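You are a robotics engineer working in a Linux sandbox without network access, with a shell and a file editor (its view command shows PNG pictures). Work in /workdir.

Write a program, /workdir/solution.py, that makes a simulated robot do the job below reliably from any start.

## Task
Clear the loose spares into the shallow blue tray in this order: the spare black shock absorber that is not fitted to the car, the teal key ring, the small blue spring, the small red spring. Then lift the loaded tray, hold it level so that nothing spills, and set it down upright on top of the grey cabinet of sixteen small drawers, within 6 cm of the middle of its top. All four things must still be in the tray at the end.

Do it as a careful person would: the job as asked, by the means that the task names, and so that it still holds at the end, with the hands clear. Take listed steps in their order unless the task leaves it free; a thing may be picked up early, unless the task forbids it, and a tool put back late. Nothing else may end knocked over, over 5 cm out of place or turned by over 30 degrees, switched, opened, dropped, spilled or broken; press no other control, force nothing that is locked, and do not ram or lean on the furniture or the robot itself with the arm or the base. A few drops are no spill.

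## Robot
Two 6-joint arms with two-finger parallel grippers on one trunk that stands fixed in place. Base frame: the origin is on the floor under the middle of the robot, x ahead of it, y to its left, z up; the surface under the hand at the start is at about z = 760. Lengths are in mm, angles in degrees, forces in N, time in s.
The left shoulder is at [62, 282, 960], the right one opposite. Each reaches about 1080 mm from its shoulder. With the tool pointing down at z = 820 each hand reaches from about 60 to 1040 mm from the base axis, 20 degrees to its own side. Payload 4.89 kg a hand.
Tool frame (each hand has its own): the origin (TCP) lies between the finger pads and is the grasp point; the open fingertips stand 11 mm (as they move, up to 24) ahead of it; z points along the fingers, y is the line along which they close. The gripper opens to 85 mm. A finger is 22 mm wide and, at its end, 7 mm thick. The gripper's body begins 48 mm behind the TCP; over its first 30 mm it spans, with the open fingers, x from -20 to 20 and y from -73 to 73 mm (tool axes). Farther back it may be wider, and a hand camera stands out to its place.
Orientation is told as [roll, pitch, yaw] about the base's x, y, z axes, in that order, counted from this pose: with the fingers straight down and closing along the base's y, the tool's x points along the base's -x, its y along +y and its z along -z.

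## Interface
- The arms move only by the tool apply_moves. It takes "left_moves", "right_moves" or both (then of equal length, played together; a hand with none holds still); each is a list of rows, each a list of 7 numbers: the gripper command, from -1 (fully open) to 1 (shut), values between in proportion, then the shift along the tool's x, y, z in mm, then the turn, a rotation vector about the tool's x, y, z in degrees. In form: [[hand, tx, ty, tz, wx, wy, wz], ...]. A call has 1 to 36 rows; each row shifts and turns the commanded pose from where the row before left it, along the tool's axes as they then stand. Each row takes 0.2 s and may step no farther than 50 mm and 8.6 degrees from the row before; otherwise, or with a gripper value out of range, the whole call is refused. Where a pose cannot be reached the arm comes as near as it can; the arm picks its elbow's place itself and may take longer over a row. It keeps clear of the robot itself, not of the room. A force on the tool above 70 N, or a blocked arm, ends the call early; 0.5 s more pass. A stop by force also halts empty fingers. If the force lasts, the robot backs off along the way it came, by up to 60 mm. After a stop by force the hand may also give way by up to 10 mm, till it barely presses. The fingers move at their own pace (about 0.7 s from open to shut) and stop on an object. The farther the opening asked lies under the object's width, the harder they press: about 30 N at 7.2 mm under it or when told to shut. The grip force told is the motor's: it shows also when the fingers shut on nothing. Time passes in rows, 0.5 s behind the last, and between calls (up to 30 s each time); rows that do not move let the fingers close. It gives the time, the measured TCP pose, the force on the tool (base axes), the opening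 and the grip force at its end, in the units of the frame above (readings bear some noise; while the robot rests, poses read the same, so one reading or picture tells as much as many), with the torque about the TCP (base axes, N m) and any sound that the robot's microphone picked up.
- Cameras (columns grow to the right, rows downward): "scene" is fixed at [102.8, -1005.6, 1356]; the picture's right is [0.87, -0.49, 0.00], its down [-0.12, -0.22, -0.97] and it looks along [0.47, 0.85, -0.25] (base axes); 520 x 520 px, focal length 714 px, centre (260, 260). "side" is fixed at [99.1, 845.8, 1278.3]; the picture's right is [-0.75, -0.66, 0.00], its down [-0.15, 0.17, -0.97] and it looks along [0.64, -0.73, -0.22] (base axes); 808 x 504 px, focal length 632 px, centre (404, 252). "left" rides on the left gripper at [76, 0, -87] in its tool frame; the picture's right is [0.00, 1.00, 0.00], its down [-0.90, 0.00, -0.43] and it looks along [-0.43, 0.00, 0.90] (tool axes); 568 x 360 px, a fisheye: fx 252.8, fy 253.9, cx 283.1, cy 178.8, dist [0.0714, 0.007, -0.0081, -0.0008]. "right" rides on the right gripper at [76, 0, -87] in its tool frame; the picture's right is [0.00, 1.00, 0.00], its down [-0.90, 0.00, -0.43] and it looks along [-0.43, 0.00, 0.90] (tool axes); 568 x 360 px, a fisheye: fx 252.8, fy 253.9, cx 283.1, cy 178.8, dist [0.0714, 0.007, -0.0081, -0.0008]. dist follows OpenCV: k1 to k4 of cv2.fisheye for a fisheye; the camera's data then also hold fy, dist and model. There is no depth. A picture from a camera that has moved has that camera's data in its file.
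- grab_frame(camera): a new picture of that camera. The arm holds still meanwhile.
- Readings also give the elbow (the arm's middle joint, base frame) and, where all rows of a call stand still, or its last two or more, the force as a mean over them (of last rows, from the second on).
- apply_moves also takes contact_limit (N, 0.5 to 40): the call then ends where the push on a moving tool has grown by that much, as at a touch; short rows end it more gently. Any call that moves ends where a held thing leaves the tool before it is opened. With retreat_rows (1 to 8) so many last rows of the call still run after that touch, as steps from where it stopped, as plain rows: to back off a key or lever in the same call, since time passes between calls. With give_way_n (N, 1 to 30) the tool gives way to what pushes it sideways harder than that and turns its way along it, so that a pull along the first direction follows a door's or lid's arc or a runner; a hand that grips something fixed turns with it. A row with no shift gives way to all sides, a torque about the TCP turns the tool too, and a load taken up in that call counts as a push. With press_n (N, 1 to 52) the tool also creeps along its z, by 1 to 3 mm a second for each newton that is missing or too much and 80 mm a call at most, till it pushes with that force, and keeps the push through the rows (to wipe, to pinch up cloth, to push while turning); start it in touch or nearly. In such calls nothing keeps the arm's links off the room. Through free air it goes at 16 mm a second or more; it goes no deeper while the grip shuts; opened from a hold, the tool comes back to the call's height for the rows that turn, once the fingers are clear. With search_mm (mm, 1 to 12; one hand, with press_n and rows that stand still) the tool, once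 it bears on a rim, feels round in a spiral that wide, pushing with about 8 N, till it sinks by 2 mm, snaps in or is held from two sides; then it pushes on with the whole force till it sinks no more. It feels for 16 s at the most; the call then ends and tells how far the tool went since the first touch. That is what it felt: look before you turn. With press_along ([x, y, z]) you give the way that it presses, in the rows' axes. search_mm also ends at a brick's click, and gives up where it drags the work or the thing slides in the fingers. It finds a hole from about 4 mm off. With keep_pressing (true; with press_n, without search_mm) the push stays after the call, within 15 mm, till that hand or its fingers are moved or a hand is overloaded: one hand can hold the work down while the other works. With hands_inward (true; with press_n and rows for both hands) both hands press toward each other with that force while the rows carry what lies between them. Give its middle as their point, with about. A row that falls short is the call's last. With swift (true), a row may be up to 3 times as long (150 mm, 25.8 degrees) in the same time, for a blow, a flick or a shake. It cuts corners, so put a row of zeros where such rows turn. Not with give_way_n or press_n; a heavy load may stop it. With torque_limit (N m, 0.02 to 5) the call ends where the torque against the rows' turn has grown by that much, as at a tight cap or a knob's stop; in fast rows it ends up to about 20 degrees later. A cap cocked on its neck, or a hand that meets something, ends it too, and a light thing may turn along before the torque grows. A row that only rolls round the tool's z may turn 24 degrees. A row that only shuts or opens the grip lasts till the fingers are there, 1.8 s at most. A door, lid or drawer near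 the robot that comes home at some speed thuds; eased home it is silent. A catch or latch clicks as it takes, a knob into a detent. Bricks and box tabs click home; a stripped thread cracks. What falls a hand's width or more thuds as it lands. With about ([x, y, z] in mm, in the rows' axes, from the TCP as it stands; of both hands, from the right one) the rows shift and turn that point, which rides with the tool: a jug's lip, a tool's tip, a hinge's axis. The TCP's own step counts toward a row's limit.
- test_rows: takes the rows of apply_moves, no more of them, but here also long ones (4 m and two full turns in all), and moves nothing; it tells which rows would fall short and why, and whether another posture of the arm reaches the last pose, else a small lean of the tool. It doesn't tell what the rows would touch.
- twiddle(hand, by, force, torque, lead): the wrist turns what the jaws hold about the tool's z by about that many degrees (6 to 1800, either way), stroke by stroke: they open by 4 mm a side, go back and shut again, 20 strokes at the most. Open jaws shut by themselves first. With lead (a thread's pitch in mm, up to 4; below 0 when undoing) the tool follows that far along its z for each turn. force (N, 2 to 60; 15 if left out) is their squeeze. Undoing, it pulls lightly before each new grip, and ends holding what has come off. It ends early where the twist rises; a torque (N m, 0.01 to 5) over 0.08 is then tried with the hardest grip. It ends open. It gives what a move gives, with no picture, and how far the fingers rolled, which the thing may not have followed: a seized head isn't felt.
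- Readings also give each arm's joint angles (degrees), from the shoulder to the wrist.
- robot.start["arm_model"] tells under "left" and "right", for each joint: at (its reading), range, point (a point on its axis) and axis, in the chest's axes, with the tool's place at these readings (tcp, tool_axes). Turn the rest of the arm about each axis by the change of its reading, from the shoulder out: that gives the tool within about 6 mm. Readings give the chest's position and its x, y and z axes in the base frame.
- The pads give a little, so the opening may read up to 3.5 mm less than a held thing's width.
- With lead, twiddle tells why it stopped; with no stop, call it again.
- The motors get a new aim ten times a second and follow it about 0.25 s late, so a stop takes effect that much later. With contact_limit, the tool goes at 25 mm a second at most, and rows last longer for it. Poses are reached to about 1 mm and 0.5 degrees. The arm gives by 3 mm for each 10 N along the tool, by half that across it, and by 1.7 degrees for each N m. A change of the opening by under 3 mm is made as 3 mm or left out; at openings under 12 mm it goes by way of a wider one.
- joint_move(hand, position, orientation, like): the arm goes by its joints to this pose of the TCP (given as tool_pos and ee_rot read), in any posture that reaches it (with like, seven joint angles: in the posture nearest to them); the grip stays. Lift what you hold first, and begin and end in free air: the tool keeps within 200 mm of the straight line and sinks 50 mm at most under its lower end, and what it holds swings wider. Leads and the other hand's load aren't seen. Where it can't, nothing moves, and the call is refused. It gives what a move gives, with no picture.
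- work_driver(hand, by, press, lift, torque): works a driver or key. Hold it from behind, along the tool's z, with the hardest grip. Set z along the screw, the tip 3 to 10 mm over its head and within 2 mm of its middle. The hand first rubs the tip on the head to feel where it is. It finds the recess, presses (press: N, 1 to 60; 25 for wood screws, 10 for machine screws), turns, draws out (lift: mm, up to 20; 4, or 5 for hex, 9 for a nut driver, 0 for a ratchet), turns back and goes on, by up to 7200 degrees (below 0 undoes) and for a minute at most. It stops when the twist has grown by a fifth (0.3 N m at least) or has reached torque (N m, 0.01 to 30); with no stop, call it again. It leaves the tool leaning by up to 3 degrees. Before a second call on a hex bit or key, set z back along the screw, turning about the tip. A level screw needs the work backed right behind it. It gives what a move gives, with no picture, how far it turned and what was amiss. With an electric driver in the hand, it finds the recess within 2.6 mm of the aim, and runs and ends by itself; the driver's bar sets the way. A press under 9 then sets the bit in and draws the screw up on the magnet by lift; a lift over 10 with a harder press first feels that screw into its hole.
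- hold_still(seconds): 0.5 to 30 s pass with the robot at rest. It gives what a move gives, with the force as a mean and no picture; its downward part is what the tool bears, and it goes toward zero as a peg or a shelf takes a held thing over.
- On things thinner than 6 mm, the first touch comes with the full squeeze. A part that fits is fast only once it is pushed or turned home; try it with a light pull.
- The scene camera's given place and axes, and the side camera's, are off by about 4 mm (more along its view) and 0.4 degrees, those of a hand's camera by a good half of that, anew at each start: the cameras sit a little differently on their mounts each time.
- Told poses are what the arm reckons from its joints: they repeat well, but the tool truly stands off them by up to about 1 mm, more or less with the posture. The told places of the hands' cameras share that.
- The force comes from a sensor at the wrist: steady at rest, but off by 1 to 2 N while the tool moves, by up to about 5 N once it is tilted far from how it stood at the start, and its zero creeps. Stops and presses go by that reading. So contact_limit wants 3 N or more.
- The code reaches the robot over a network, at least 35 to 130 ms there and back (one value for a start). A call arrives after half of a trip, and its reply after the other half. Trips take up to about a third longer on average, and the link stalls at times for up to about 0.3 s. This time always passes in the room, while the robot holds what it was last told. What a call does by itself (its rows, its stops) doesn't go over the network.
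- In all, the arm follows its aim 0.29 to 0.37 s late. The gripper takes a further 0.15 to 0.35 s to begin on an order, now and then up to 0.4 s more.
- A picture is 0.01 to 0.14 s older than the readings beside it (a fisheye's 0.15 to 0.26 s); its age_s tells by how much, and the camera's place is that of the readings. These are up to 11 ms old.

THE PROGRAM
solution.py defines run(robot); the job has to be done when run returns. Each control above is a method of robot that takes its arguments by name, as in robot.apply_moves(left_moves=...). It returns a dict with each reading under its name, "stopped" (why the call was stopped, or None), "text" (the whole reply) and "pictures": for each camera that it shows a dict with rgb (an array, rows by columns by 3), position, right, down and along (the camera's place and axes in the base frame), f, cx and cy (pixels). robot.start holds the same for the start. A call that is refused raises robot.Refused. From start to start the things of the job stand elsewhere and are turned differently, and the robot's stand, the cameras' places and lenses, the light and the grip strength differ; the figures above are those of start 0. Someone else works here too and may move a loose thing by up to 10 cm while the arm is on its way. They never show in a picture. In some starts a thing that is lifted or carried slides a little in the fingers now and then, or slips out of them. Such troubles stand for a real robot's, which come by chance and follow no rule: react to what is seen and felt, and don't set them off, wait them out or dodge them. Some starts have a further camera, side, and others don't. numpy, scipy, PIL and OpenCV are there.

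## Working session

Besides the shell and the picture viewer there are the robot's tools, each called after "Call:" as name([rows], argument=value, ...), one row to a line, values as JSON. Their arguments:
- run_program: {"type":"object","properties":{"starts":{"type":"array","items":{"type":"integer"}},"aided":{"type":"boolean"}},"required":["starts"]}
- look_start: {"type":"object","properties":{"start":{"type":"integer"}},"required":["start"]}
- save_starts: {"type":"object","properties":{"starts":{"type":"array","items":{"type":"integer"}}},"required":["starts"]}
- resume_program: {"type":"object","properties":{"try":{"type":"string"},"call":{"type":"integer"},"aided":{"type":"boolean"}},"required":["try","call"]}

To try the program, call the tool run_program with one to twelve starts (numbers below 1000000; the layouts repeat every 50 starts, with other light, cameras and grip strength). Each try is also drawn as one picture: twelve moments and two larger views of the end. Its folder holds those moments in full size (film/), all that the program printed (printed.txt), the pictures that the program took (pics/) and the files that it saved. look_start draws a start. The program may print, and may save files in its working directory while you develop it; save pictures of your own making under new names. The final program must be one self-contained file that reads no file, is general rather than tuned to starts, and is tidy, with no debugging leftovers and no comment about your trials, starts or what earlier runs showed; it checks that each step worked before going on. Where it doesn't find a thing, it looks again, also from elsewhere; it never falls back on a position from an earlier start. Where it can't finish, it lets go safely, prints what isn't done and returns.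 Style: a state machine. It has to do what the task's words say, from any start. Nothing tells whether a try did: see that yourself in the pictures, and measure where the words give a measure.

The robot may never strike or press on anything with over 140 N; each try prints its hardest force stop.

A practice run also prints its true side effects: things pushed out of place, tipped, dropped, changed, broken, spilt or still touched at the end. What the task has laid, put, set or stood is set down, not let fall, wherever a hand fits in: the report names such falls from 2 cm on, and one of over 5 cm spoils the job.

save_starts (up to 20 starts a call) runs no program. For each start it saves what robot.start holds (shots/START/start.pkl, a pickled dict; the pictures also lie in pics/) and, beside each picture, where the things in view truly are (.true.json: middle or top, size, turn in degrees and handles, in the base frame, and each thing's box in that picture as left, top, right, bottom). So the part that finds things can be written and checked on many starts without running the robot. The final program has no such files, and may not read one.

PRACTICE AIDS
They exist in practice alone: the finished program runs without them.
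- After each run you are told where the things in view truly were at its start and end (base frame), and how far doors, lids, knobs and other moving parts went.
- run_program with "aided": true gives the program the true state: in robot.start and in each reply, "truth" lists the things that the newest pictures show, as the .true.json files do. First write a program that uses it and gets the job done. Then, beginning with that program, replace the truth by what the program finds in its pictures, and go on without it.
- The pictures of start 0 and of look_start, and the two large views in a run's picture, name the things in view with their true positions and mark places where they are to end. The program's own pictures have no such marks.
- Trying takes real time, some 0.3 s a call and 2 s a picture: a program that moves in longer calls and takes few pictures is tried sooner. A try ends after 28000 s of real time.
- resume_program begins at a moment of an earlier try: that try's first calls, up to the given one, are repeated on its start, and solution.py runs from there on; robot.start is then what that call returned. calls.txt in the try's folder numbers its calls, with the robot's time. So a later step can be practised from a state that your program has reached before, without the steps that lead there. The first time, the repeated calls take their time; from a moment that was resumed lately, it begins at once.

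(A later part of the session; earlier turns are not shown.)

View /workdir/v/a.png

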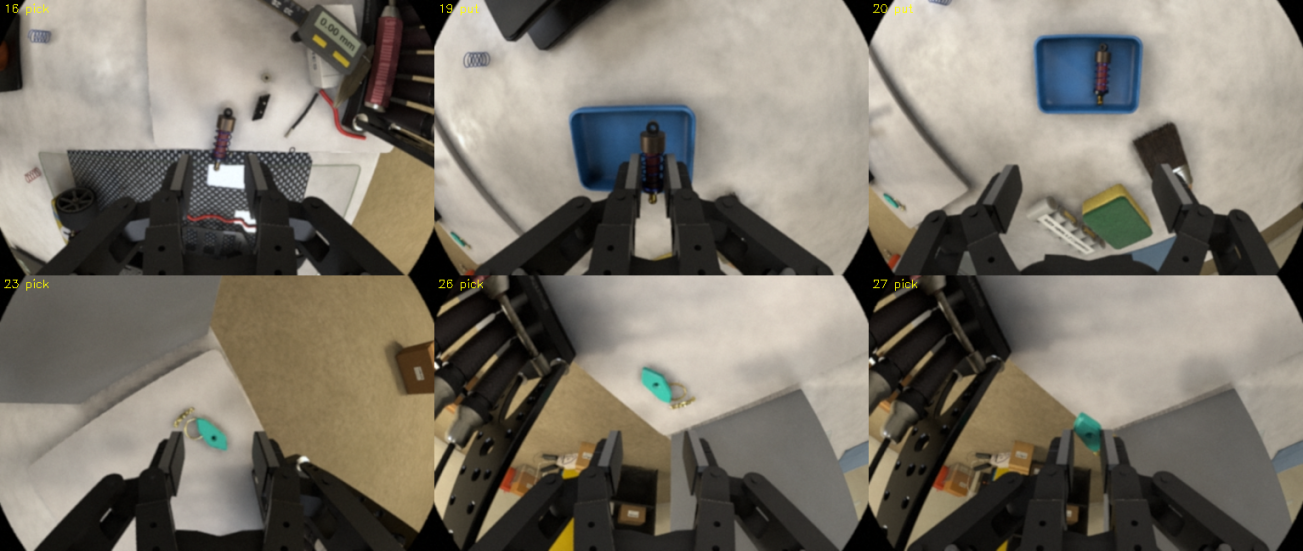

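```bash
cd /workdir && ls && cat mk.sh && wc -l src/*.py && cat src/a_geometry.py src/b_view.py
```

```text
__pycache__
base.py
dev.py
devwrap.py
ed.py
ex_body.py
exp_fob.py
lg.py
lo.sh
m1.py
m2.py
m3.py
mk.sh
mont.py
pics
runs
shots
solution.py
src
start0
su.py
t1.py
t2.py
t3.py
t4.py
t5.py
t6.py
t7.py
tab.py
tab2.py
v
#!/bin/bash
cd /workdir; if [ "$1" = final ]; then cat src/*.py > solution.py; else cat src/*.py devwrap.py > solution.py; fi; python -m py_compile solution.py && wc -l solution.py
  146 src/a_geometry.py
  168 src/b_view.py
  295 src/c_find.py
  113 src/d_room.py
  370 src/e_arm.py
  272 src/f_job.py
 1364 total
"""Clear four spares into the blue tray and set the tray on the drawer cabinet.

Everything is found with the two hand cameras. Lengths are mm, angles degrees,
all in the base frame unless a name says otherwise. The job itself is the state
machine in class Job at the end of this file.
"""
from dataclasses import dataclass, replace
from itertools import product

import cv2
import numpy as np
from scipy import ndimage
from scipy.optimize import least_squares
from scipy.spatial import ConvexHull, cKDTree
from scipy.spatial.transform import Rotation

BENCH_Z = 760.0
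UP = np.array([0.0, 0.0, 1.0])
FINGERS_DOWN = np.diag([-1.0, 1.0, -1.0])
FULL_OPENING = 85.0
CABINET_SIZE = np.array([160.0, 400.0, 300.0])
TRAY_SIZE = np.array([100.0, 75.0, 20.0])
TRAY_WALL = 2.5
TRAY_FLOOR = 4.0
HOVER = 50.0
OVER_CABINET = 22.0
RELEASE_GAP = 5.0


# ---------------------------------------------------------------- geometry

def unit(vector):
    return vector / np.maximum(np.linalg.norm(vector, axis=-1, keepdims=True), 1e-9)


def turned(axis, degrees):
    """The rotation matrix of a turn about an axis."""
    return Rotation.from_rotvec(np.radians(degrees) * np.asarray(axis, float)).as_matrix()


def heading(vector):
    return float(np.degrees(np.arctan2(vector[1], vector[0])))


def wrapped(degrees, period=360.0):
    return (degrees + period / 2) % period - period / 2


@dataclass(frozen=True)
class Pose:
    """A frame: its origin, and its axes as the columns of a matrix."""
    at: np.ndarray
    axes: np.ndarray

    @staticmethod
    def level(at, yaw=0.0):
        return Pose(np.array(at, float), turned(UP, yaw))

    @staticmethod
    def tool(at, yaw=0.0, pitch=0.0, roll=0.0):
        """Fingers down; pitch swings their tips toward the yaw, roll to its left."""
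        lean = turned([0, 1, 0], -pitch) @ turned([1, 0, 0], roll)
        return Pose(np.array(at, float), turned(UP, yaw) @ lean @ FINGERS_DOWN)

    @property
    def yaw(self):
        return heading(self.axes[:, 0])

    def __matmul__(self, other):
        return Pose(self.outward(other.at), self.axes @ other.axes)

    def inverse(self):
        return Pose(-self.at @ self.axes, self.axes.T)

    def outward(self, points):
        """Points of this frame, in the frame around it."""
        return np.asarray(points, float) @ self.axes.T + self.at

    def inward(self, points):
        return (np.asarray(points, float) - self.at) @ self.axes

    def shifted(self, shift):
        return Pose(self.at + shift, self.axes)

    def turn_to(self, other):
        """The rotation vector, in this frame's axes, that leads to the other's."""
        return Rotation.from_matrix(self.axes.T @ other.axes).as_rotvec(degrees=True)

    def steps_to(self, other, step, turn):
        """Evenly spaced poses up to the other one, which is the last of them."""
        shift, spin = other.at - self.at, self.turn_to(other)
        count = int(max(np.linalg.norm(shift) / step, np.linalg.norm(spin) / turn)) + 1
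        parts = np.arange(1, count + 1)[:, None] / count
        spins = Rotation.from_rotvec(parts * spin, degrees=True).as_matrix()
        return [Pose(self.at + part * shift, self.axes @ s) for part, s in zip(parts, spins)]


def box_corners(xs, ys, zs):
    return np.array(list(product(xs, ys, zs)), float)


def box_around(size):
    """The corners of a box that stands on the origin."""
    return box_corners((-0.5, 0.5), (-0.5, 0.5), (0, 1)) * size


def rounded_rectangle(length, width, radius, z):
    angles = np.radians([0, 30, 60, 90])
    quarter = (np.array([length / 2 - radius, width / 2 - radius])
               + radius * np.column_stack([np.cos(angles), np.sin(angles)]))
    return np.array([[sx * x, sy * y, z] for sx, sy in product((1, -1), repeat=2)
                     for x, y in quarter])


def box_distance(points, pose, size):
    """Signed distance to a box that stands on the origin of the pose."""
    beyond = np.abs(pose.inward(points) - [0, 0, size[2] / 2]) - np.asarray(size) / 2
    return (np.linalg.norm(np.maximum(beyond, 0), axis=-1)
            + np.minimum(beyond.max(axis=-1), 0))


def fingertip_depth(opening):
    """How far ahead of the TCP the fingertips stand: they swing on a parallel linkage."""
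    return np.sqrt(57.15 ** 2 - (opening / 2 - 6.2) ** 2) - 33.1


def finger_pad(opening, side):
    tip = fingertip_depth(opening)
    return box_corners((-11, 11), side * (opening / 2 + np.array([0, 7])), (tip, tip - 37))


def hand_parts(opening):
    """Convex pieces of the gripper that show in its own camera, in the tool frame."""
    tip, half = fingertip_depth(opening), opening / 2
    parts = [box_corners((-20, 20), (-40, 40), (-51, -75))]
    for side in (1, -1):
        knuckle = box_corners((-20, 20), side * (half + np.array([0, 26])), (tip - 42, tip - 52))
        parts += [finger_pad(opening, side),
                  box_corners((-9, 9), side * (half + np.array([4, 14])), (tip - 4, tip - 42)),
                  np.vstack([knuckle, box_corners((-20, 20), (side * 5, side * 70), (-75,))])]
    return parts


TRAY_SHAPE = np.vstack([rounded_rectangle(*TRAY_SIZE[:2], 9.0, TRAY_SIZE[2]),
                        rounded_rectangle(*TRAY_SIZE[:2] - 1, 9.0, 1.0)])
CABINET_SHAPE = box_around(CABINET_SIZE)


# ---------------------------------------------------------------- pictures

def ramp(values, zero, one):
    return np.clip((values - zero) / (one - zero), 0, 1)


def sample(image, pixels, outside=0.0):
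    """Bilinear samples of an image at pixel positions (..., 2)."""
    return ndimage.map_coordinates(image, [pixels[..., 1], pixels[..., 0]], order=1, cval=outside)


class View:
    """One picture of a hand's fisheye camera, balanced so that the bench is white."""

    def __init__(self, picture, tool, opening, mount_error, white=None):
        self.picture, self.tool, self.opening = picture, tool, opening
        self.origin = np.array(picture["position"], float) + tool.axes @ mount_error
        self.axes = np.array([picture["right"], picture["down"], picture["along"]], float)
        self.focal = np.array([picture["f"], picture.get("fy", picture["f"])])
        self.centre = np.array([picture["cx"], picture["cy"]])
        self.distortion = np.append(np.array(picture["dist"])[::-1], 1.0)
        rgb = cv2.GaussianBlur(picture["rgb"].astype(np.float32), (0, 0), 0.6)
        self.shape = rgb.shape[:2]
        self.open = self._open_mask(mount_error)
        self.white = self._bench_colour(rgb, white)
        red, green, blue = np.moveaxis(rgb / self.white + 0.02, 2, 0).astype(np.float32)
        self.light = (red + green + blue) / 3
        self.red, self.blue = np.log(red / green), np.log(blue / green)
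        self.blue_over_red = blue - red

    def _open_mask(self, mount_error):
        """Pixels that show the room, not the hand or the lens's rim."""
        mask = np.zeros(self.shape, np.uint8)
        cv2.circle(mask, tuple(self.centre.astype(int).tolist()), int(1.12 * self.focal[0]), 1, -1)
        for part in hand_parts(self.opening):
            mask[self.silhouette(self.tool.outward(part))] = 0
        margin = 7 if mount_error.any() else 15
        return cv2.erode(mask, np.ones((margin, margin), np.uint8), borderValue=0) > 0

    def _bench_colour(self, rgb, known):
        ground = np.stack(np.meshgrid(np.arange(300, 1000, 8.0), np.arange(-400, 400, 8.0),
                                      [BENCH_Z]), -1).reshape(-1, 3)
        columns, rows = self.project(ground[self.shows(ground)]).astype(int).T
        colours = rgb[rows, columns]
        if known is not None:
            ratio = colours / known
            level = ratio.mean(axis=1)
            colours = colours[(np.ptp(ratio, axis=1) < 0.15 * level) & (level > 0.7)]
            if len(colours) < 200:
                return known
        level = colours.mean(axis=1)
        return np.median(colours[level >= np.median(level)], axis=0)

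    def project(self, points):
        local = (points - self.origin) @ self.axes.T
        off_axis = np.hypot(local[..., 0], local[..., 1]) + 1e-9
        angle = np.minimum(np.arctan2(off_axis, local[..., 2]), 1.5)
        radius = angle * np.polyval(self.distortion, angle * angle)
        return self.centre + self.focal * local[..., :2] * (radius / off_axis)[..., None]

    def rays(self, pixels):
        plane = (np.asarray(pixels, float) - self.centre) / self.focal
        angle = radius = np.linalg.norm(plane, axis=-1, keepdims=True) + 1e-9
        for _ in range(8):
            angle = radius / np.polyval(self.distortion, angle * angle)
        return np.concatenate([plane / radius * np.sin(angle), np.cos(angle)], -1) @ self.axes

    def on_plane(self, pixels, z):
        rays = self.rays(pixels)
        return self.origin + rays * (z - self.origin[2]) / np.minimum(rays[..., 2:], -1e-3)

    def lookup(self, image, points):
        """An image's nearest pixels at these points; zero outside the picture."""
        pixels = self.project(points).round().astype(int) + 1
        return np.pad(image, 1)[np.clip(pixels[..., 1], 0, self.shape[0] + 1),
                                np.clip(pixels[..., 0], 0, self.shape[1] + 1)]

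    def shows(self, points):
        return self.lookup(self.open, points)

    def outline(self, corners, spacing=0.012):
        """Points round a convex body's silhouette, as (corner, next corner, part of the way)."""
        rays = unit(corners - self.origin)
        middle = unit(rays.mean(axis=0))
        across = unit(np.cross(self.axes[1], middle))
        flat = rays @ np.array([across, np.cross(middle, across)]).T
        hull = ConvexHull(flat / np.maximum(rays @ middle, 0.05)[:, None]).vertices
        first, second, along = [], [], []
        for a, b in zip(hull, np.roll(hull, -1)):
            count = int(np.linalg.norm(rays[a] - rays[b]) / spacing) + 1
            first += [a] * count
            second += [b] * count
            along += list((np.arange(count) + 0.5) / count)
        return np.array(first), np.array(second), np.array(along)[:, None]

    def contour(self, corners, spacing=0.012):
        first, second, along = self.outline(corners, spacing)
        return self.project(corners[first] + along * (corners[second] - corners[first]))

    def silhouette(self, corners):
        outline = self.contour(corners).round().astype(np.int32)
        return cv2.fillPoly(np.zeros(self.shape, np.uint8), [outline], 1) > 0


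def match_edges(view, image, usable, corners, reach):
    """Look for the edge across each point of a silhouette; also count the points looked at."""
    offsets = np.arange(-reach - 1.5, reach + 1.6, 0.5)
    first, second, along = view.outline(corners)
    edge = corners[second] - corners[first]
    pixels = view.project(corners[first] + along * edge)
    tangent = unit(view.project(corners[first] + (along + 0.01) * edge) - pixels)
    normal = tangent[:, ::-1] * [1, -1]
    line = pixels[:, None] + offsets[:, None] * normal[:, None]
    profile = sample(image, line)
    fall = np.maximum(profile[:, :-6] - profile[:, 6:], 0)
    near_peak = np.abs(np.arange(fall.shape[1]) - fall.argmax(axis=1)[:, None]) <= 4
    weight = (fall * near_peak) ** 3 + 1e-12
    found = pixels + (weight @ offsets[3:-3] / weight.sum(axis=1))[:, None] * normal
    seen = sample(usable.astype(np.float32), line).min(axis=1) > 0.99
    good = seen & (fall.max(axis=1) > 0.25)
    return [part[good] for part in (first, second, along, normal, found)], seen.sum()


def fit_outline(layers, values, reaches, stiffness=0.0):
    """Adjust values until silhouettes lie on the edges of their images.

    A layer is (view, image, usable, body): body(values) gives the corners of a convex body,
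    and the image is high inside it and low around it. Returns the values and the share of
    the usable outline that was found where it belongs.
    """
    start = np.array(values, float)
    change, share = np.zeros(len(start)), 0.0
    for reach in reaches if layers else ():
        matches, counts = zip(*[match_edges(view, image, usable, body(start + change), reach)
                                for view, image, usable, body in layers])

        def misses(trial):
            parts = []
            for (view, _, _, body), (first, second, along, normal, found) in zip(layers, matches):
                corners = body(start + trial)
                pixels = view.project(corners[first] + along * (corners[second] - corners[first]))
                parts.append(((pixels - found) * normal).sum(axis=1))
            return np.concatenate(parts)

        if len(misses(change)) < 12:
            return start + change, 0.0
        change = least_squares(lambda c: np.append(misses(c), np.multiply(stiffness, c)), change,
                               loss="cauchy", f_scale=max(1.0, reach / 4), max_nfev=15).x
        share = (np.abs(misses(change)) < 2.0).sum() / sum(counts)
    return start + change, share


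def measure_mount_error(views):
    """How far the camera sits off its told place, from the fingertips in open-jawed views."""
    view = views[0]
    darkness = 1 - np.percentile([np.minimum(v.light, 0.7) for v in views], 80, axis=0) / 0.7
    layers = []
    for side in (1, -1):
        pad = view.tool.outward(finger_pad(view.opening, side))
        column, row = view.project(pad[[0, 4]].mean(axis=0)).astype(int).tolist()
        tip = np.zeros(view.shape, np.uint8)
        cv2.rectangle(tip, (column - 30 * side, row - 40), (column + 14 * side, row + 45), 1, -1)
        layers.append((view, darkness, tip, lambda s, pad=pad: pad - view.tool.axes @ s))
    shift, share = fit_outline(layers, np.zeros(3), (7, 4, 3), stiffness=0.3)
    told = [v.tool.inward(v.origin) for v in views]
    return shift + told[0] - np.mean(told, axis=0) if share > 0.6 else np.zeros(3)
```

```bash
cd /workdir && cat src/c_find.py src/d_room.py
```

```text
# ---------------------------------------------------------------- the cabinet and the tray

def neutral(view):
    """How surely a pixel has the hue of the bench, which the grey cabinet shares."""
    return (ramp(np.abs(view.red + 0.02), 0.17, 0.09)
            * ramp(view.blue, -0.26, -0.06) * ramp(view.blue, 0.22, 0.12))


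def cabinet_corners(values):
    return Pose.level([values[0], values[1], BENCH_Z], values[2]).outward(CABINET_SHAPE)


def fit_cabinet(views, guess):
    """Refine the cabinet's pose on its outline, or return None."""
    layers = [(view, 1.5 * neutral(view) * ramp(view.light, 1.0, 0.25), view.open, cabinet_corners)
              for view in views if view.shows(guess.outward(CABINET_SHAPE)).sum() > 1]
    (x, y, yaw), share = fit_outline(layers, [*guess.at[:2], guess.yaw], (10, 6, 4, 3, 3))
    return Pose.level([x, y, BENCH_Z], yaw) if share > 0.6 else None


def find_cabinet(views):
    """The cabinet's pose (origin under its middle, x from front to back), or None."""
    gains = [((neutral(view) * ramp(view.light, 0.1, 0.2) * ramp(view.light, 0.8, 0.6) - 0.45)
              * view.open)[2::4, 2::4] for view in views]

    def grey_covered(values):
        total = 0.0
        for view, gain in zip(views, gains):
            pixels = (view.contour(cabinet_corners(values), spacing=0.15) / 4).astype(np.int32)
            total += gain[cv2.fillPoly(np.zeros(gain.shape, np.uint8), [pixels], 1) > 0].sum()
        return total

    best = max(product(range(700, 1200, 40), range(-400, 640, 40), (0,)), key=grey_covered)
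    for step in (16, 6):
        best = max((np.add(best, np.multiply(move, (step, step, step / 3)))
                    for move in product((-2, -1, 0, 1, 2), repeat=3)), key=grey_covered)
    return fit_cabinet(views, Pose.level([*best[:2], BENCH_Z], best[2]))


def ground_grid(low, high, step, z):
    xs, ys = np.arange(low[0], high[0], step), np.arange(low[1], high[1], step)
    return np.stack(np.meshgrid(xs, ys, [z], indexing="ij"), -1)[:, :, 0]


def best_match(images, templates, step, reach, yaws):
    """The score, grid index and yaw at which weighted regions best fit gridded images.

    templates(x, y) gives one weight array for each image, in the thing's own axes.
    """
    offsets = np.arange(-int(reach / step), int(reach / step) + 1) * step
    x, y = np.meshgrid(offsets, offsets, indexing="ij")
    best = (-np.inf, None, None)
    for yaw in yaws:
        cos, sin = np.cos(np.radians(yaw)), np.sin(np.radians(yaw))
        scores = sum(cv2.filter2D(image.astype(np.float32), -1, weights.astype(np.float32),
                                  borderType=cv2.BORDER_CONSTANT)
                     for image, weights in zip(images, templates(cos * x + sin * y,
                                                                 cos * y - sin * x)))
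        if scores.max() > best[0]:
            best = (scores.max(), np.unravel_index(scores.argmax(), scores.shape), yaw)
    return best


def tray_blue(view):
    return ramp(view.blue, 0.26, 0.36) * ramp(view.red, -0.15, -0.3) * (view.light > 0.12)


def fit_tray(views, guess, free=(0, 1, 5), reaches=(12, 8, 5, 3, 3)):
    """Refine a tray pose on its outline; free lists which of x, y, z and the turns may change."""
    def moved(values):
        change = np.zeros(6)
        change[list(free)] = values
        spin = Rotation.from_rotvec(change[3:], degrees=True).as_matrix()
        return guess @ Pose(change[:3], spin)

    layers = [(view, np.clip(view.blue_over_red / 0.3, 0, 1.5), view.open,
               lambda values: moved(values).outward(TRAY_SHAPE)) for view in views]
    values, share = fit_outline(layers, np.zeros(len(free)), reaches, stiffness=0.02)
    return moved(values) if share > 0.6 else None


def find_tray(views, low, high, z=BENCH_Z):
    """The pose of the tray (origin under its middle, x along it) standing at z, or None."""
    def template(x, y):
        beyond = np.maximum(np.abs(x) - TRAY_SIZE[0] / 2, np.abs(y) - TRAY_SIZE[1] / 2)
        inside, around = beyond < 0, (beyond > 4) & (beyond < 16)
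        return [inside / inside.sum() - around / around.sum()]

    grid = ground_grid(low, high, 3.0, z + 12)
    shown = sum(view.shows(grid) for view in views)
    blue = sum(view.lookup(tray_blue(view) * view.open, grid) for view in views)
    score, index, yaw = best_match([blue / np.maximum(shown, 1)], template, 3.0, 90,
                                   range(0, 180, 6))
    if score < 0.35:
        return None
    guess = Pose.level([*grid[index][:2], z], yaw)
    views = [view for view in views if view.lookup(tray_blue(view) * view.open,
                                                   guess.outward(TRAY_SHAPE * 0.8)).mean() > 0.4]
    return fit_tray(views, guess) if views else None


# ---------------------------------------------------------------- the spares

@dataclass(frozen=True)
class Spare:
    """A loose part. Its frame has x along its length when it lies."""
    name: str
    kind: str
    length: float
    width: float
    height: float
    tint: object
    spread: tuple


SHOCK = Spare("shock absorber", "shock", 62, 18, 16,
              lambda v: np.minimum(v.red + v.blue, 2.5 * v.blue + 0.1) / 2 * (v.light < 0.6),
              (2.0, 8.5, 4.0, 15.0))
KEY_RING = Spare("key ring", "fob", 44, 17, 7,
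                 lambda v: (-v.red - 2.5 * np.abs(v.blue + 0.06)) * v.light / 1.5,
                 (2.0, 7.0, 4.0, 13.0))
BLUE_SPRING = Spare("blue spring", "spring", 24, 14, 14,
                    lambda v: (v.blue + 0.8 * np.minimum(v.red, 0) - 2 * np.maximum(v.red, 0)),
                    (2.5, 7.0, 3.5, 10.0))
RED_SPRING = Spare("red spring", "spring", 24, 14, 14,
                   lambda v: 0.7 * (v.red - 1.2 * np.abs(v.blue)),
                   (2.5, 7.0, 3.5, 10.0))
SPARES = (SHOCK, KEY_RING, BLUE_SPRING, RED_SPRING)


@dataclass
class Sighting:
    """A patch of a spare's colour in one view."""
    view: View
    ray: np.ndarray
    covariance: np.ndarray
    yaw: float
    score: float

    def at_height(self, z):
        return self.view.origin + self.ray * (z - self.view.origin[2]) / self.ray[2]

    def miss(self, point):
        return np.linalg.norm(np.cross(point - self.view.origin, self.ray))


def sightings(view, spare, z):
    """Patches that have the spare's colour and size if they lie at about this height."""
    tint = np.maximum(spare.tint(view), 0) * view.open * (view.light > 0.07)
    smooth = cv2.GaussianBlur(tint.astype(np.float32), (0, 0), 1.0)
    scale = view.focal[0] / max(view.origin[2] - z, 100)
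    gap = 2 * int(1.5 * scale) + 1
    mask = cv2.morphologyEx((smooth > 0.05).astype(np.uint8), cv2.MORPH_CLOSE,
                            np.ones((gap, gap), np.uint8))
    labels, _ = ndimage.label(mask)
    plain = np.maximum(neutral(view) * (view.light > 0.45), tray_blue(view))
    found = []
    for label, (rows, columns) in enumerate(ndimage.find_objects(labels), 1):
        pad = int(4 + 4 * scale)
        window = (slice(max(rows.start - pad, 0), rows.stop + pad),
                  slice(max(columns.start - pad, 0), columns.stop + pad))
        patch = labels[window] == label
        if not 12 <= patch.sum() <= 20000 or smooth[window][patch].max() < 0.075:
            continue
        distance = ndimage.distance_transform_edt(~patch)
        if not view.open[window][distance < 2].all():
            continue
        weights = tint[window][patch] + 1e-6
        rays = view.rays(np.argwhere(patch)[:, ::-1] + [window[1].start, window[0].start])
        ray = unit(weights @ rays)
        if ray[2] > -0.35:
            continue
        reach = (z - view.origin[2]) / ray[2]
        covariance = np.cov(rays.T * reach, aweights=weights)
        thin, long = np.sqrt(np.linalg.eigvalsh(covariance)[1:])
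        if not (spare.spread[0] < thin < spare.spread[1]
                and spare.spread[2] < long < spare.spread[3]):
            continue
        ground = rays[:, :2] / rays[:, 2:]
        yaw = heading(np.linalg.eigh(np.cov(ground.T, aweights=weights))[1][:, 1])
        around = (distance > 2) & (distance <= pad) & view.open[window]
        sighting = Sighting(view, ray, covariance, yaw, plain[window][around].mean())
        if spare.kind == "shock":
            sighting = match_shock(sighting, z)
        elif spare.kind == "spring" and view.light[window][patch].mean() < 0.36:
            continue
        if sighting.score > 0.3:
            found.append(sighting)
    return found


def match_shock(sighting, z):
    """Refine a purple patch on the shock absorber's shape: dark cap, wine-red body, blue coil."""
    def template(x, y):
        def mean_of(near, far, inner, outer):
            region = (ramp(np.abs(x - (near + far) / 2), (far - near + 1) / 2, (far - near - 1) / 2)
                      * ramp(np.abs(y), outer + 0.5, outer - 0.5) * (np.abs(y) >= inner))
            return region / region.sum()
        dark = (mean_of(-24, 14, 0, 8.5) - 0.7 * mean_of(-24, 12, 9.5, 15)
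                - 0.15 * mean_of(-32, -25, 6, 12) - 0.15 * mean_of(-38, -32, 0, 8))
        return [0.7 * dark, 0.5 * (mean_of(-13, 14, 0, 7) - mean_of(-24, -14, 0, 8))]

    view, middle = sighting.view, sighting.at_height(z)
    grid = ground_grid(middle - 48, middle + 48, 1.0, z)
    pixels = view.project(grid)
    images = [sample(ramp(view.light, 0.75, 0.35), pixels, 0.5),
              sample(ramp(SHOCK.tint(view), 0.04, 0.16), pixels)]
    yaw = best_match(images, template, 1.0, 40, range(0, 360, 12))[2]
    score, index, yaw = best_match(images, template, 1.0, 40, range(yaw - 10, yaw + 11, 2))
    return replace(sighting, ray=unit(grid[index] - view.origin), yaw=yaw, score=score)


def meet(group, z, trust=0.02):
    """The point nearest to the rays of some sightings, drawn lightly toward the height z."""
    matrix, vector = trust * np.outer(UP, UP), trust * z * UP
    for sighting in group:
        across = np.eye(3) - np.outer(sighting.ray, sighting.ray)
        matrix, vector = matrix + across, vector + across @ sighting.view.origin
    return np.linalg.solve(matrix, vector)


def candidates(views, spare, z):
    """Places that several views agree on, the best first, as (score, point, sightings)."""
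    pool = [sighting for view in views for sighting in sightings(view, spare, z)]
    found = []
    while pool:
        groups = []
        for seed, lift in product(pool, (-8, 0, 8, 16)):
            point = seed.at_height(z + lift)
            group = [s for s in pool if s.miss(point) < 7]
            groups.append((sum(s.score for s in group), group))
        score, group = max(groups, key=lambda entry: entry[0])
        pool = [s for s in pool if not any(s is member for member in group)]
        found.append((score, meet(group, z), group))
    return found


@dataclass
class Place:
    """Where a spare is: a level pose under its middle, and its extent along that pose's axes."""
    pose: Pose
    size: np.ndarray

    @property
    def middle(self):
        return self.pose.at + UP * self.size[2] / 2

    @property
    def upright(self):
        return self.size[2] > self.size[0]


def spring_axis(group):
    """The axis, upright or level, that best explains the spread of a spring's patches."""
    def misfit(axis):
        along = np.outer(axis, axis)
        model = 48.0 * along + 21.0 * (np.eye(3) - along)
        total = 0.0
        for sighting in group:
            across = np.eye(3) - np.outer(sighting.ray, sighting.ray)
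            error = across @ model @ across - sighting.covariance
            total += np.sum((error - np.trace(error) / 2 * across) ** 2)
        return total

    return min([UP] + [turned(UP, yaw)[:, 0] for yaw in range(0, 180, 6)], key=misfit)


def ring_side(group, middle, yaw):
    """The fob's yaw, turned so that its x axis points to the brass ring."""
    def brass(direction):
        patch = Pose.level(middle, direction).outward(ground_grid((20, -14), (38, 14), 1.0, -2))
        return sum(s.view.lookup((s.view.blue < -0.2) & s.view.open, patch).sum() for s in group)

    return max((yaw, yaw + 180), key=brass)


def place_of(spare, group, z):
    """A spare's place from sightings of it; z is a guess at the height of its middle."""
    middle = meet(group, z, trust=0.002)
    size = np.array([spare.length, spare.width, spare.height], float)
    if spare.kind == "spring":
        axis = spring_axis(group)
        yaw = heading(axis)
        size = size[::-1] if axis[2] else size
    else:
        steep = np.array([s.ray[2] ** 4 for s in group])
        yaw = np.degrees(np.angle(steep @ np.exp(2j * np.radians([s.yaw for s in group])))) / 2
        yaw = ring_side(group, middle, yaw) if spare.kind == "fob" else yaw
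    ground = middle[2] - size[2] / 2
    if ground < BENCH_Z + 4:
        ground = BENCH_Z
        middle = meet(group, ground + size[2] / 2, trust=10)
    return Place(Pose.level([*middle[:2], ground], yaw), size)


# ---------------------------------------------------------------- what stands in the way

class Clutter:
    """What stands on the bench: the cells through which no camera has seen open ground."""
    LOW, HIGH, CELL = np.array([260.0, -560.0, BENCH_Z + 4]), np.array([1180.0, 560.0, 965.0]), 5.0

    def __init__(self, cabinet):
        self.cabinet = cabinet
        axes = [np.arange(low, high, self.CELL) for low, high in zip(self.LOW, self.HIGH)]
        self.grid = np.stack(np.meshgrid(*axes, indexing="ij"), -1).astype(np.float32)
        self.filled = box_distance(self.grid, cabinet, CABINET_SIZE) > 12
        self._distances = None

    def open_ground(self, view):
        """Pixels on the bench, on flat mats or on the room beyond; pixels on the cabinet."""
        def wide(mask):
            return cv2.morphologyEx(mask.astype(np.uint8), cv2.MORPH_OPEN, np.ones((9, 9)))

        def slope(light):
            return np.hypot(*np.gradient(np.log(light)))

        def blurred(image):
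            return cv2.GaussianBlur(image, (0, 0), 2.5)

        bench = wide((slope(view.light) < 0.035) & (neutral(view) > 0.6) & (view.light > 0.5))
        blue = wide((view.blue > 0.2) & (view.red < -0.25))
        mean = blurred(view.light)
        woven = ((blurred(np.abs(view.light - mean)) > 0.06 * mean) & (slope(mean) < 0.045)
                 & (mean > 0.14) & (mean < 0.45) & (np.abs(blurred(view.red)) < 0.15))
        woven = cv2.dilate(wide(cv2.erode(woven.astype(np.uint8), None)), np.ones((7, 7)))
        pixels = np.indices(view.shape)[::-1].transpose(1, 2, 0)
        far = self.cabinet.inward(view.on_plane(pixels, BENCH_Z))[..., 0] > CABINET_SIZE[0] / 2
        room = wide(far & (view.blue < -0.08) & (view.light > 0.25))
        cabinet = view.silhouette(self.cabinet.outward(CABINET_SHAPE))
        ground = cv2.dilate(bench | blue | woven | room, np.ones((3, 3))) > 0
        return (ground & view.open & ~cabinet,
                (wide(view.light > 0.25) > 0) & view.open & cabinet)

    def carve(self, view, bodies):
        """Free the cells before open ground, and before bodies that are tracked by themselves."""
        ground, cabinet = self.open_ground(view)
        for corners in bodies:
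            if view.shows(corners).any():
                ground |= view.silhouette(corners) & view.open & ~cabinet
        cells = self.grid[self.filled]
        kind = view.lookup(ground + 2 * cabinet, cells)
        eye = self.cabinet.inward(view.origin)
        local = self.cabinet.inward(cells[kind == 2])
        before = np.any((np.abs(local) > CABINET_SIZE / 2) & (local * eye > 0)
                        & (np.abs(eye) > CABINET_SIZE / 2) & [True, True, False], axis=1)
        keep = kind == 0
        keep[kind == 2] = ~before
        self.filled[self.filled] = keep
        self._distances = None

    def distance(self, points):
        """Distance to the columns that rise from the bench; cells that float are only unseen."""
        if self._distances is None:
            solid = self.filled.copy()
            for level in range(10, solid.shape[2]):
                solid[:, :, level] &= solid[:, :, level - 3:level].any(axis=2)
            solid = np.logical_or.accumulate(solid[:, :, ::-1], axis=2)[:, :, ::-1]
            self._distances = ndimage.distance_transform_edt(~solid, sampling=self.CELL)
        index = np.moveaxis((points - self.LOW) / self.CELL, -1, 0)
        return (ndimage.map_coordinates(self._distances, index, order=1, mode="nearest")
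                + np.maximum(points[..., 2] - self.HIGH[2], 0))


class Room:
    """What the arms have to keep clear of, and where the things of the job were last seen."""
    UNSEEN_CORNER = Pose.level([1000.0, -720.0, 1200.0]), np.array([560.0, 600.0, 600.0])

    def __init__(self):
        self.cabinet = self.clutter = self.tray = None
        self.spares = {}

    def take_in(self, views):
        """Learn from views what else stands on the bench."""
        bodies = [] if self.tray is None else [self.tray.outward(box_around(TRAY_SIZE + [8, 8, 2]))]
        for spare, place in self.spares.items():
            corners = box_around(place.size + [10, 10, 3])
            if spare.kind == "fob":
                corners = np.vstack([corners, box_corners((20, 48), (-20, 20), (0, 4))])
            bodies.append(place.pose.outward(corners))
        for view in views:
            self.clutter.carve(view, bodies)

    def gaps(self, points, ignore=()):
        """Distance to the nearest thing that stands on the bench."""
        boxes = [(place.pose, place.size) for spare, place in self.spares.items()
                 if spare not in ignore]
        if self.cabinet is not None:
            boxes.append((self.cabinet, CABINET_SIZE))
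        if self.tray is not None and "tray" not in ignore:
            boxes.append((self.tray, TRAY_SIZE))
        gaps = np.full(points.shape[:-1], 200.0) if self.clutter is None else self.clutter.distance(points)
        for box in boxes:
            gaps = np.minimum(gaps, box_distance(points, *box))
        return gaps

    def risk(self, centres, radii, margins, ignore=()):
        """For each row of spheres: 0 if clear by their margins, 1 at a touch, inf at furniture."""
        furniture = box_distance(centres, *self.UNSEEN_CORNER)
        if self.cabinet is not None:
            furniture = np.minimum(furniture,
                                   box_distance(centres, self.cabinet, CABINET_SIZE + [6, 0, 0]))
        gaps = np.minimum(self.gaps(centres, ignore), furniture - margins / 2)
        gaps = np.where(margins > 10, np.minimum(gaps, centres[..., 2] - BENCH_Z), gaps)
        risk = np.maximum(1 - (gaps - radii) / margins, 0)
        hits = (furniture - radii < margins / 2 - 3).any(axis=-1)
        return np.where(hits, np.inf, risk.max(axis=-1) + 0.03 * risk.sum(axis=-1))
```

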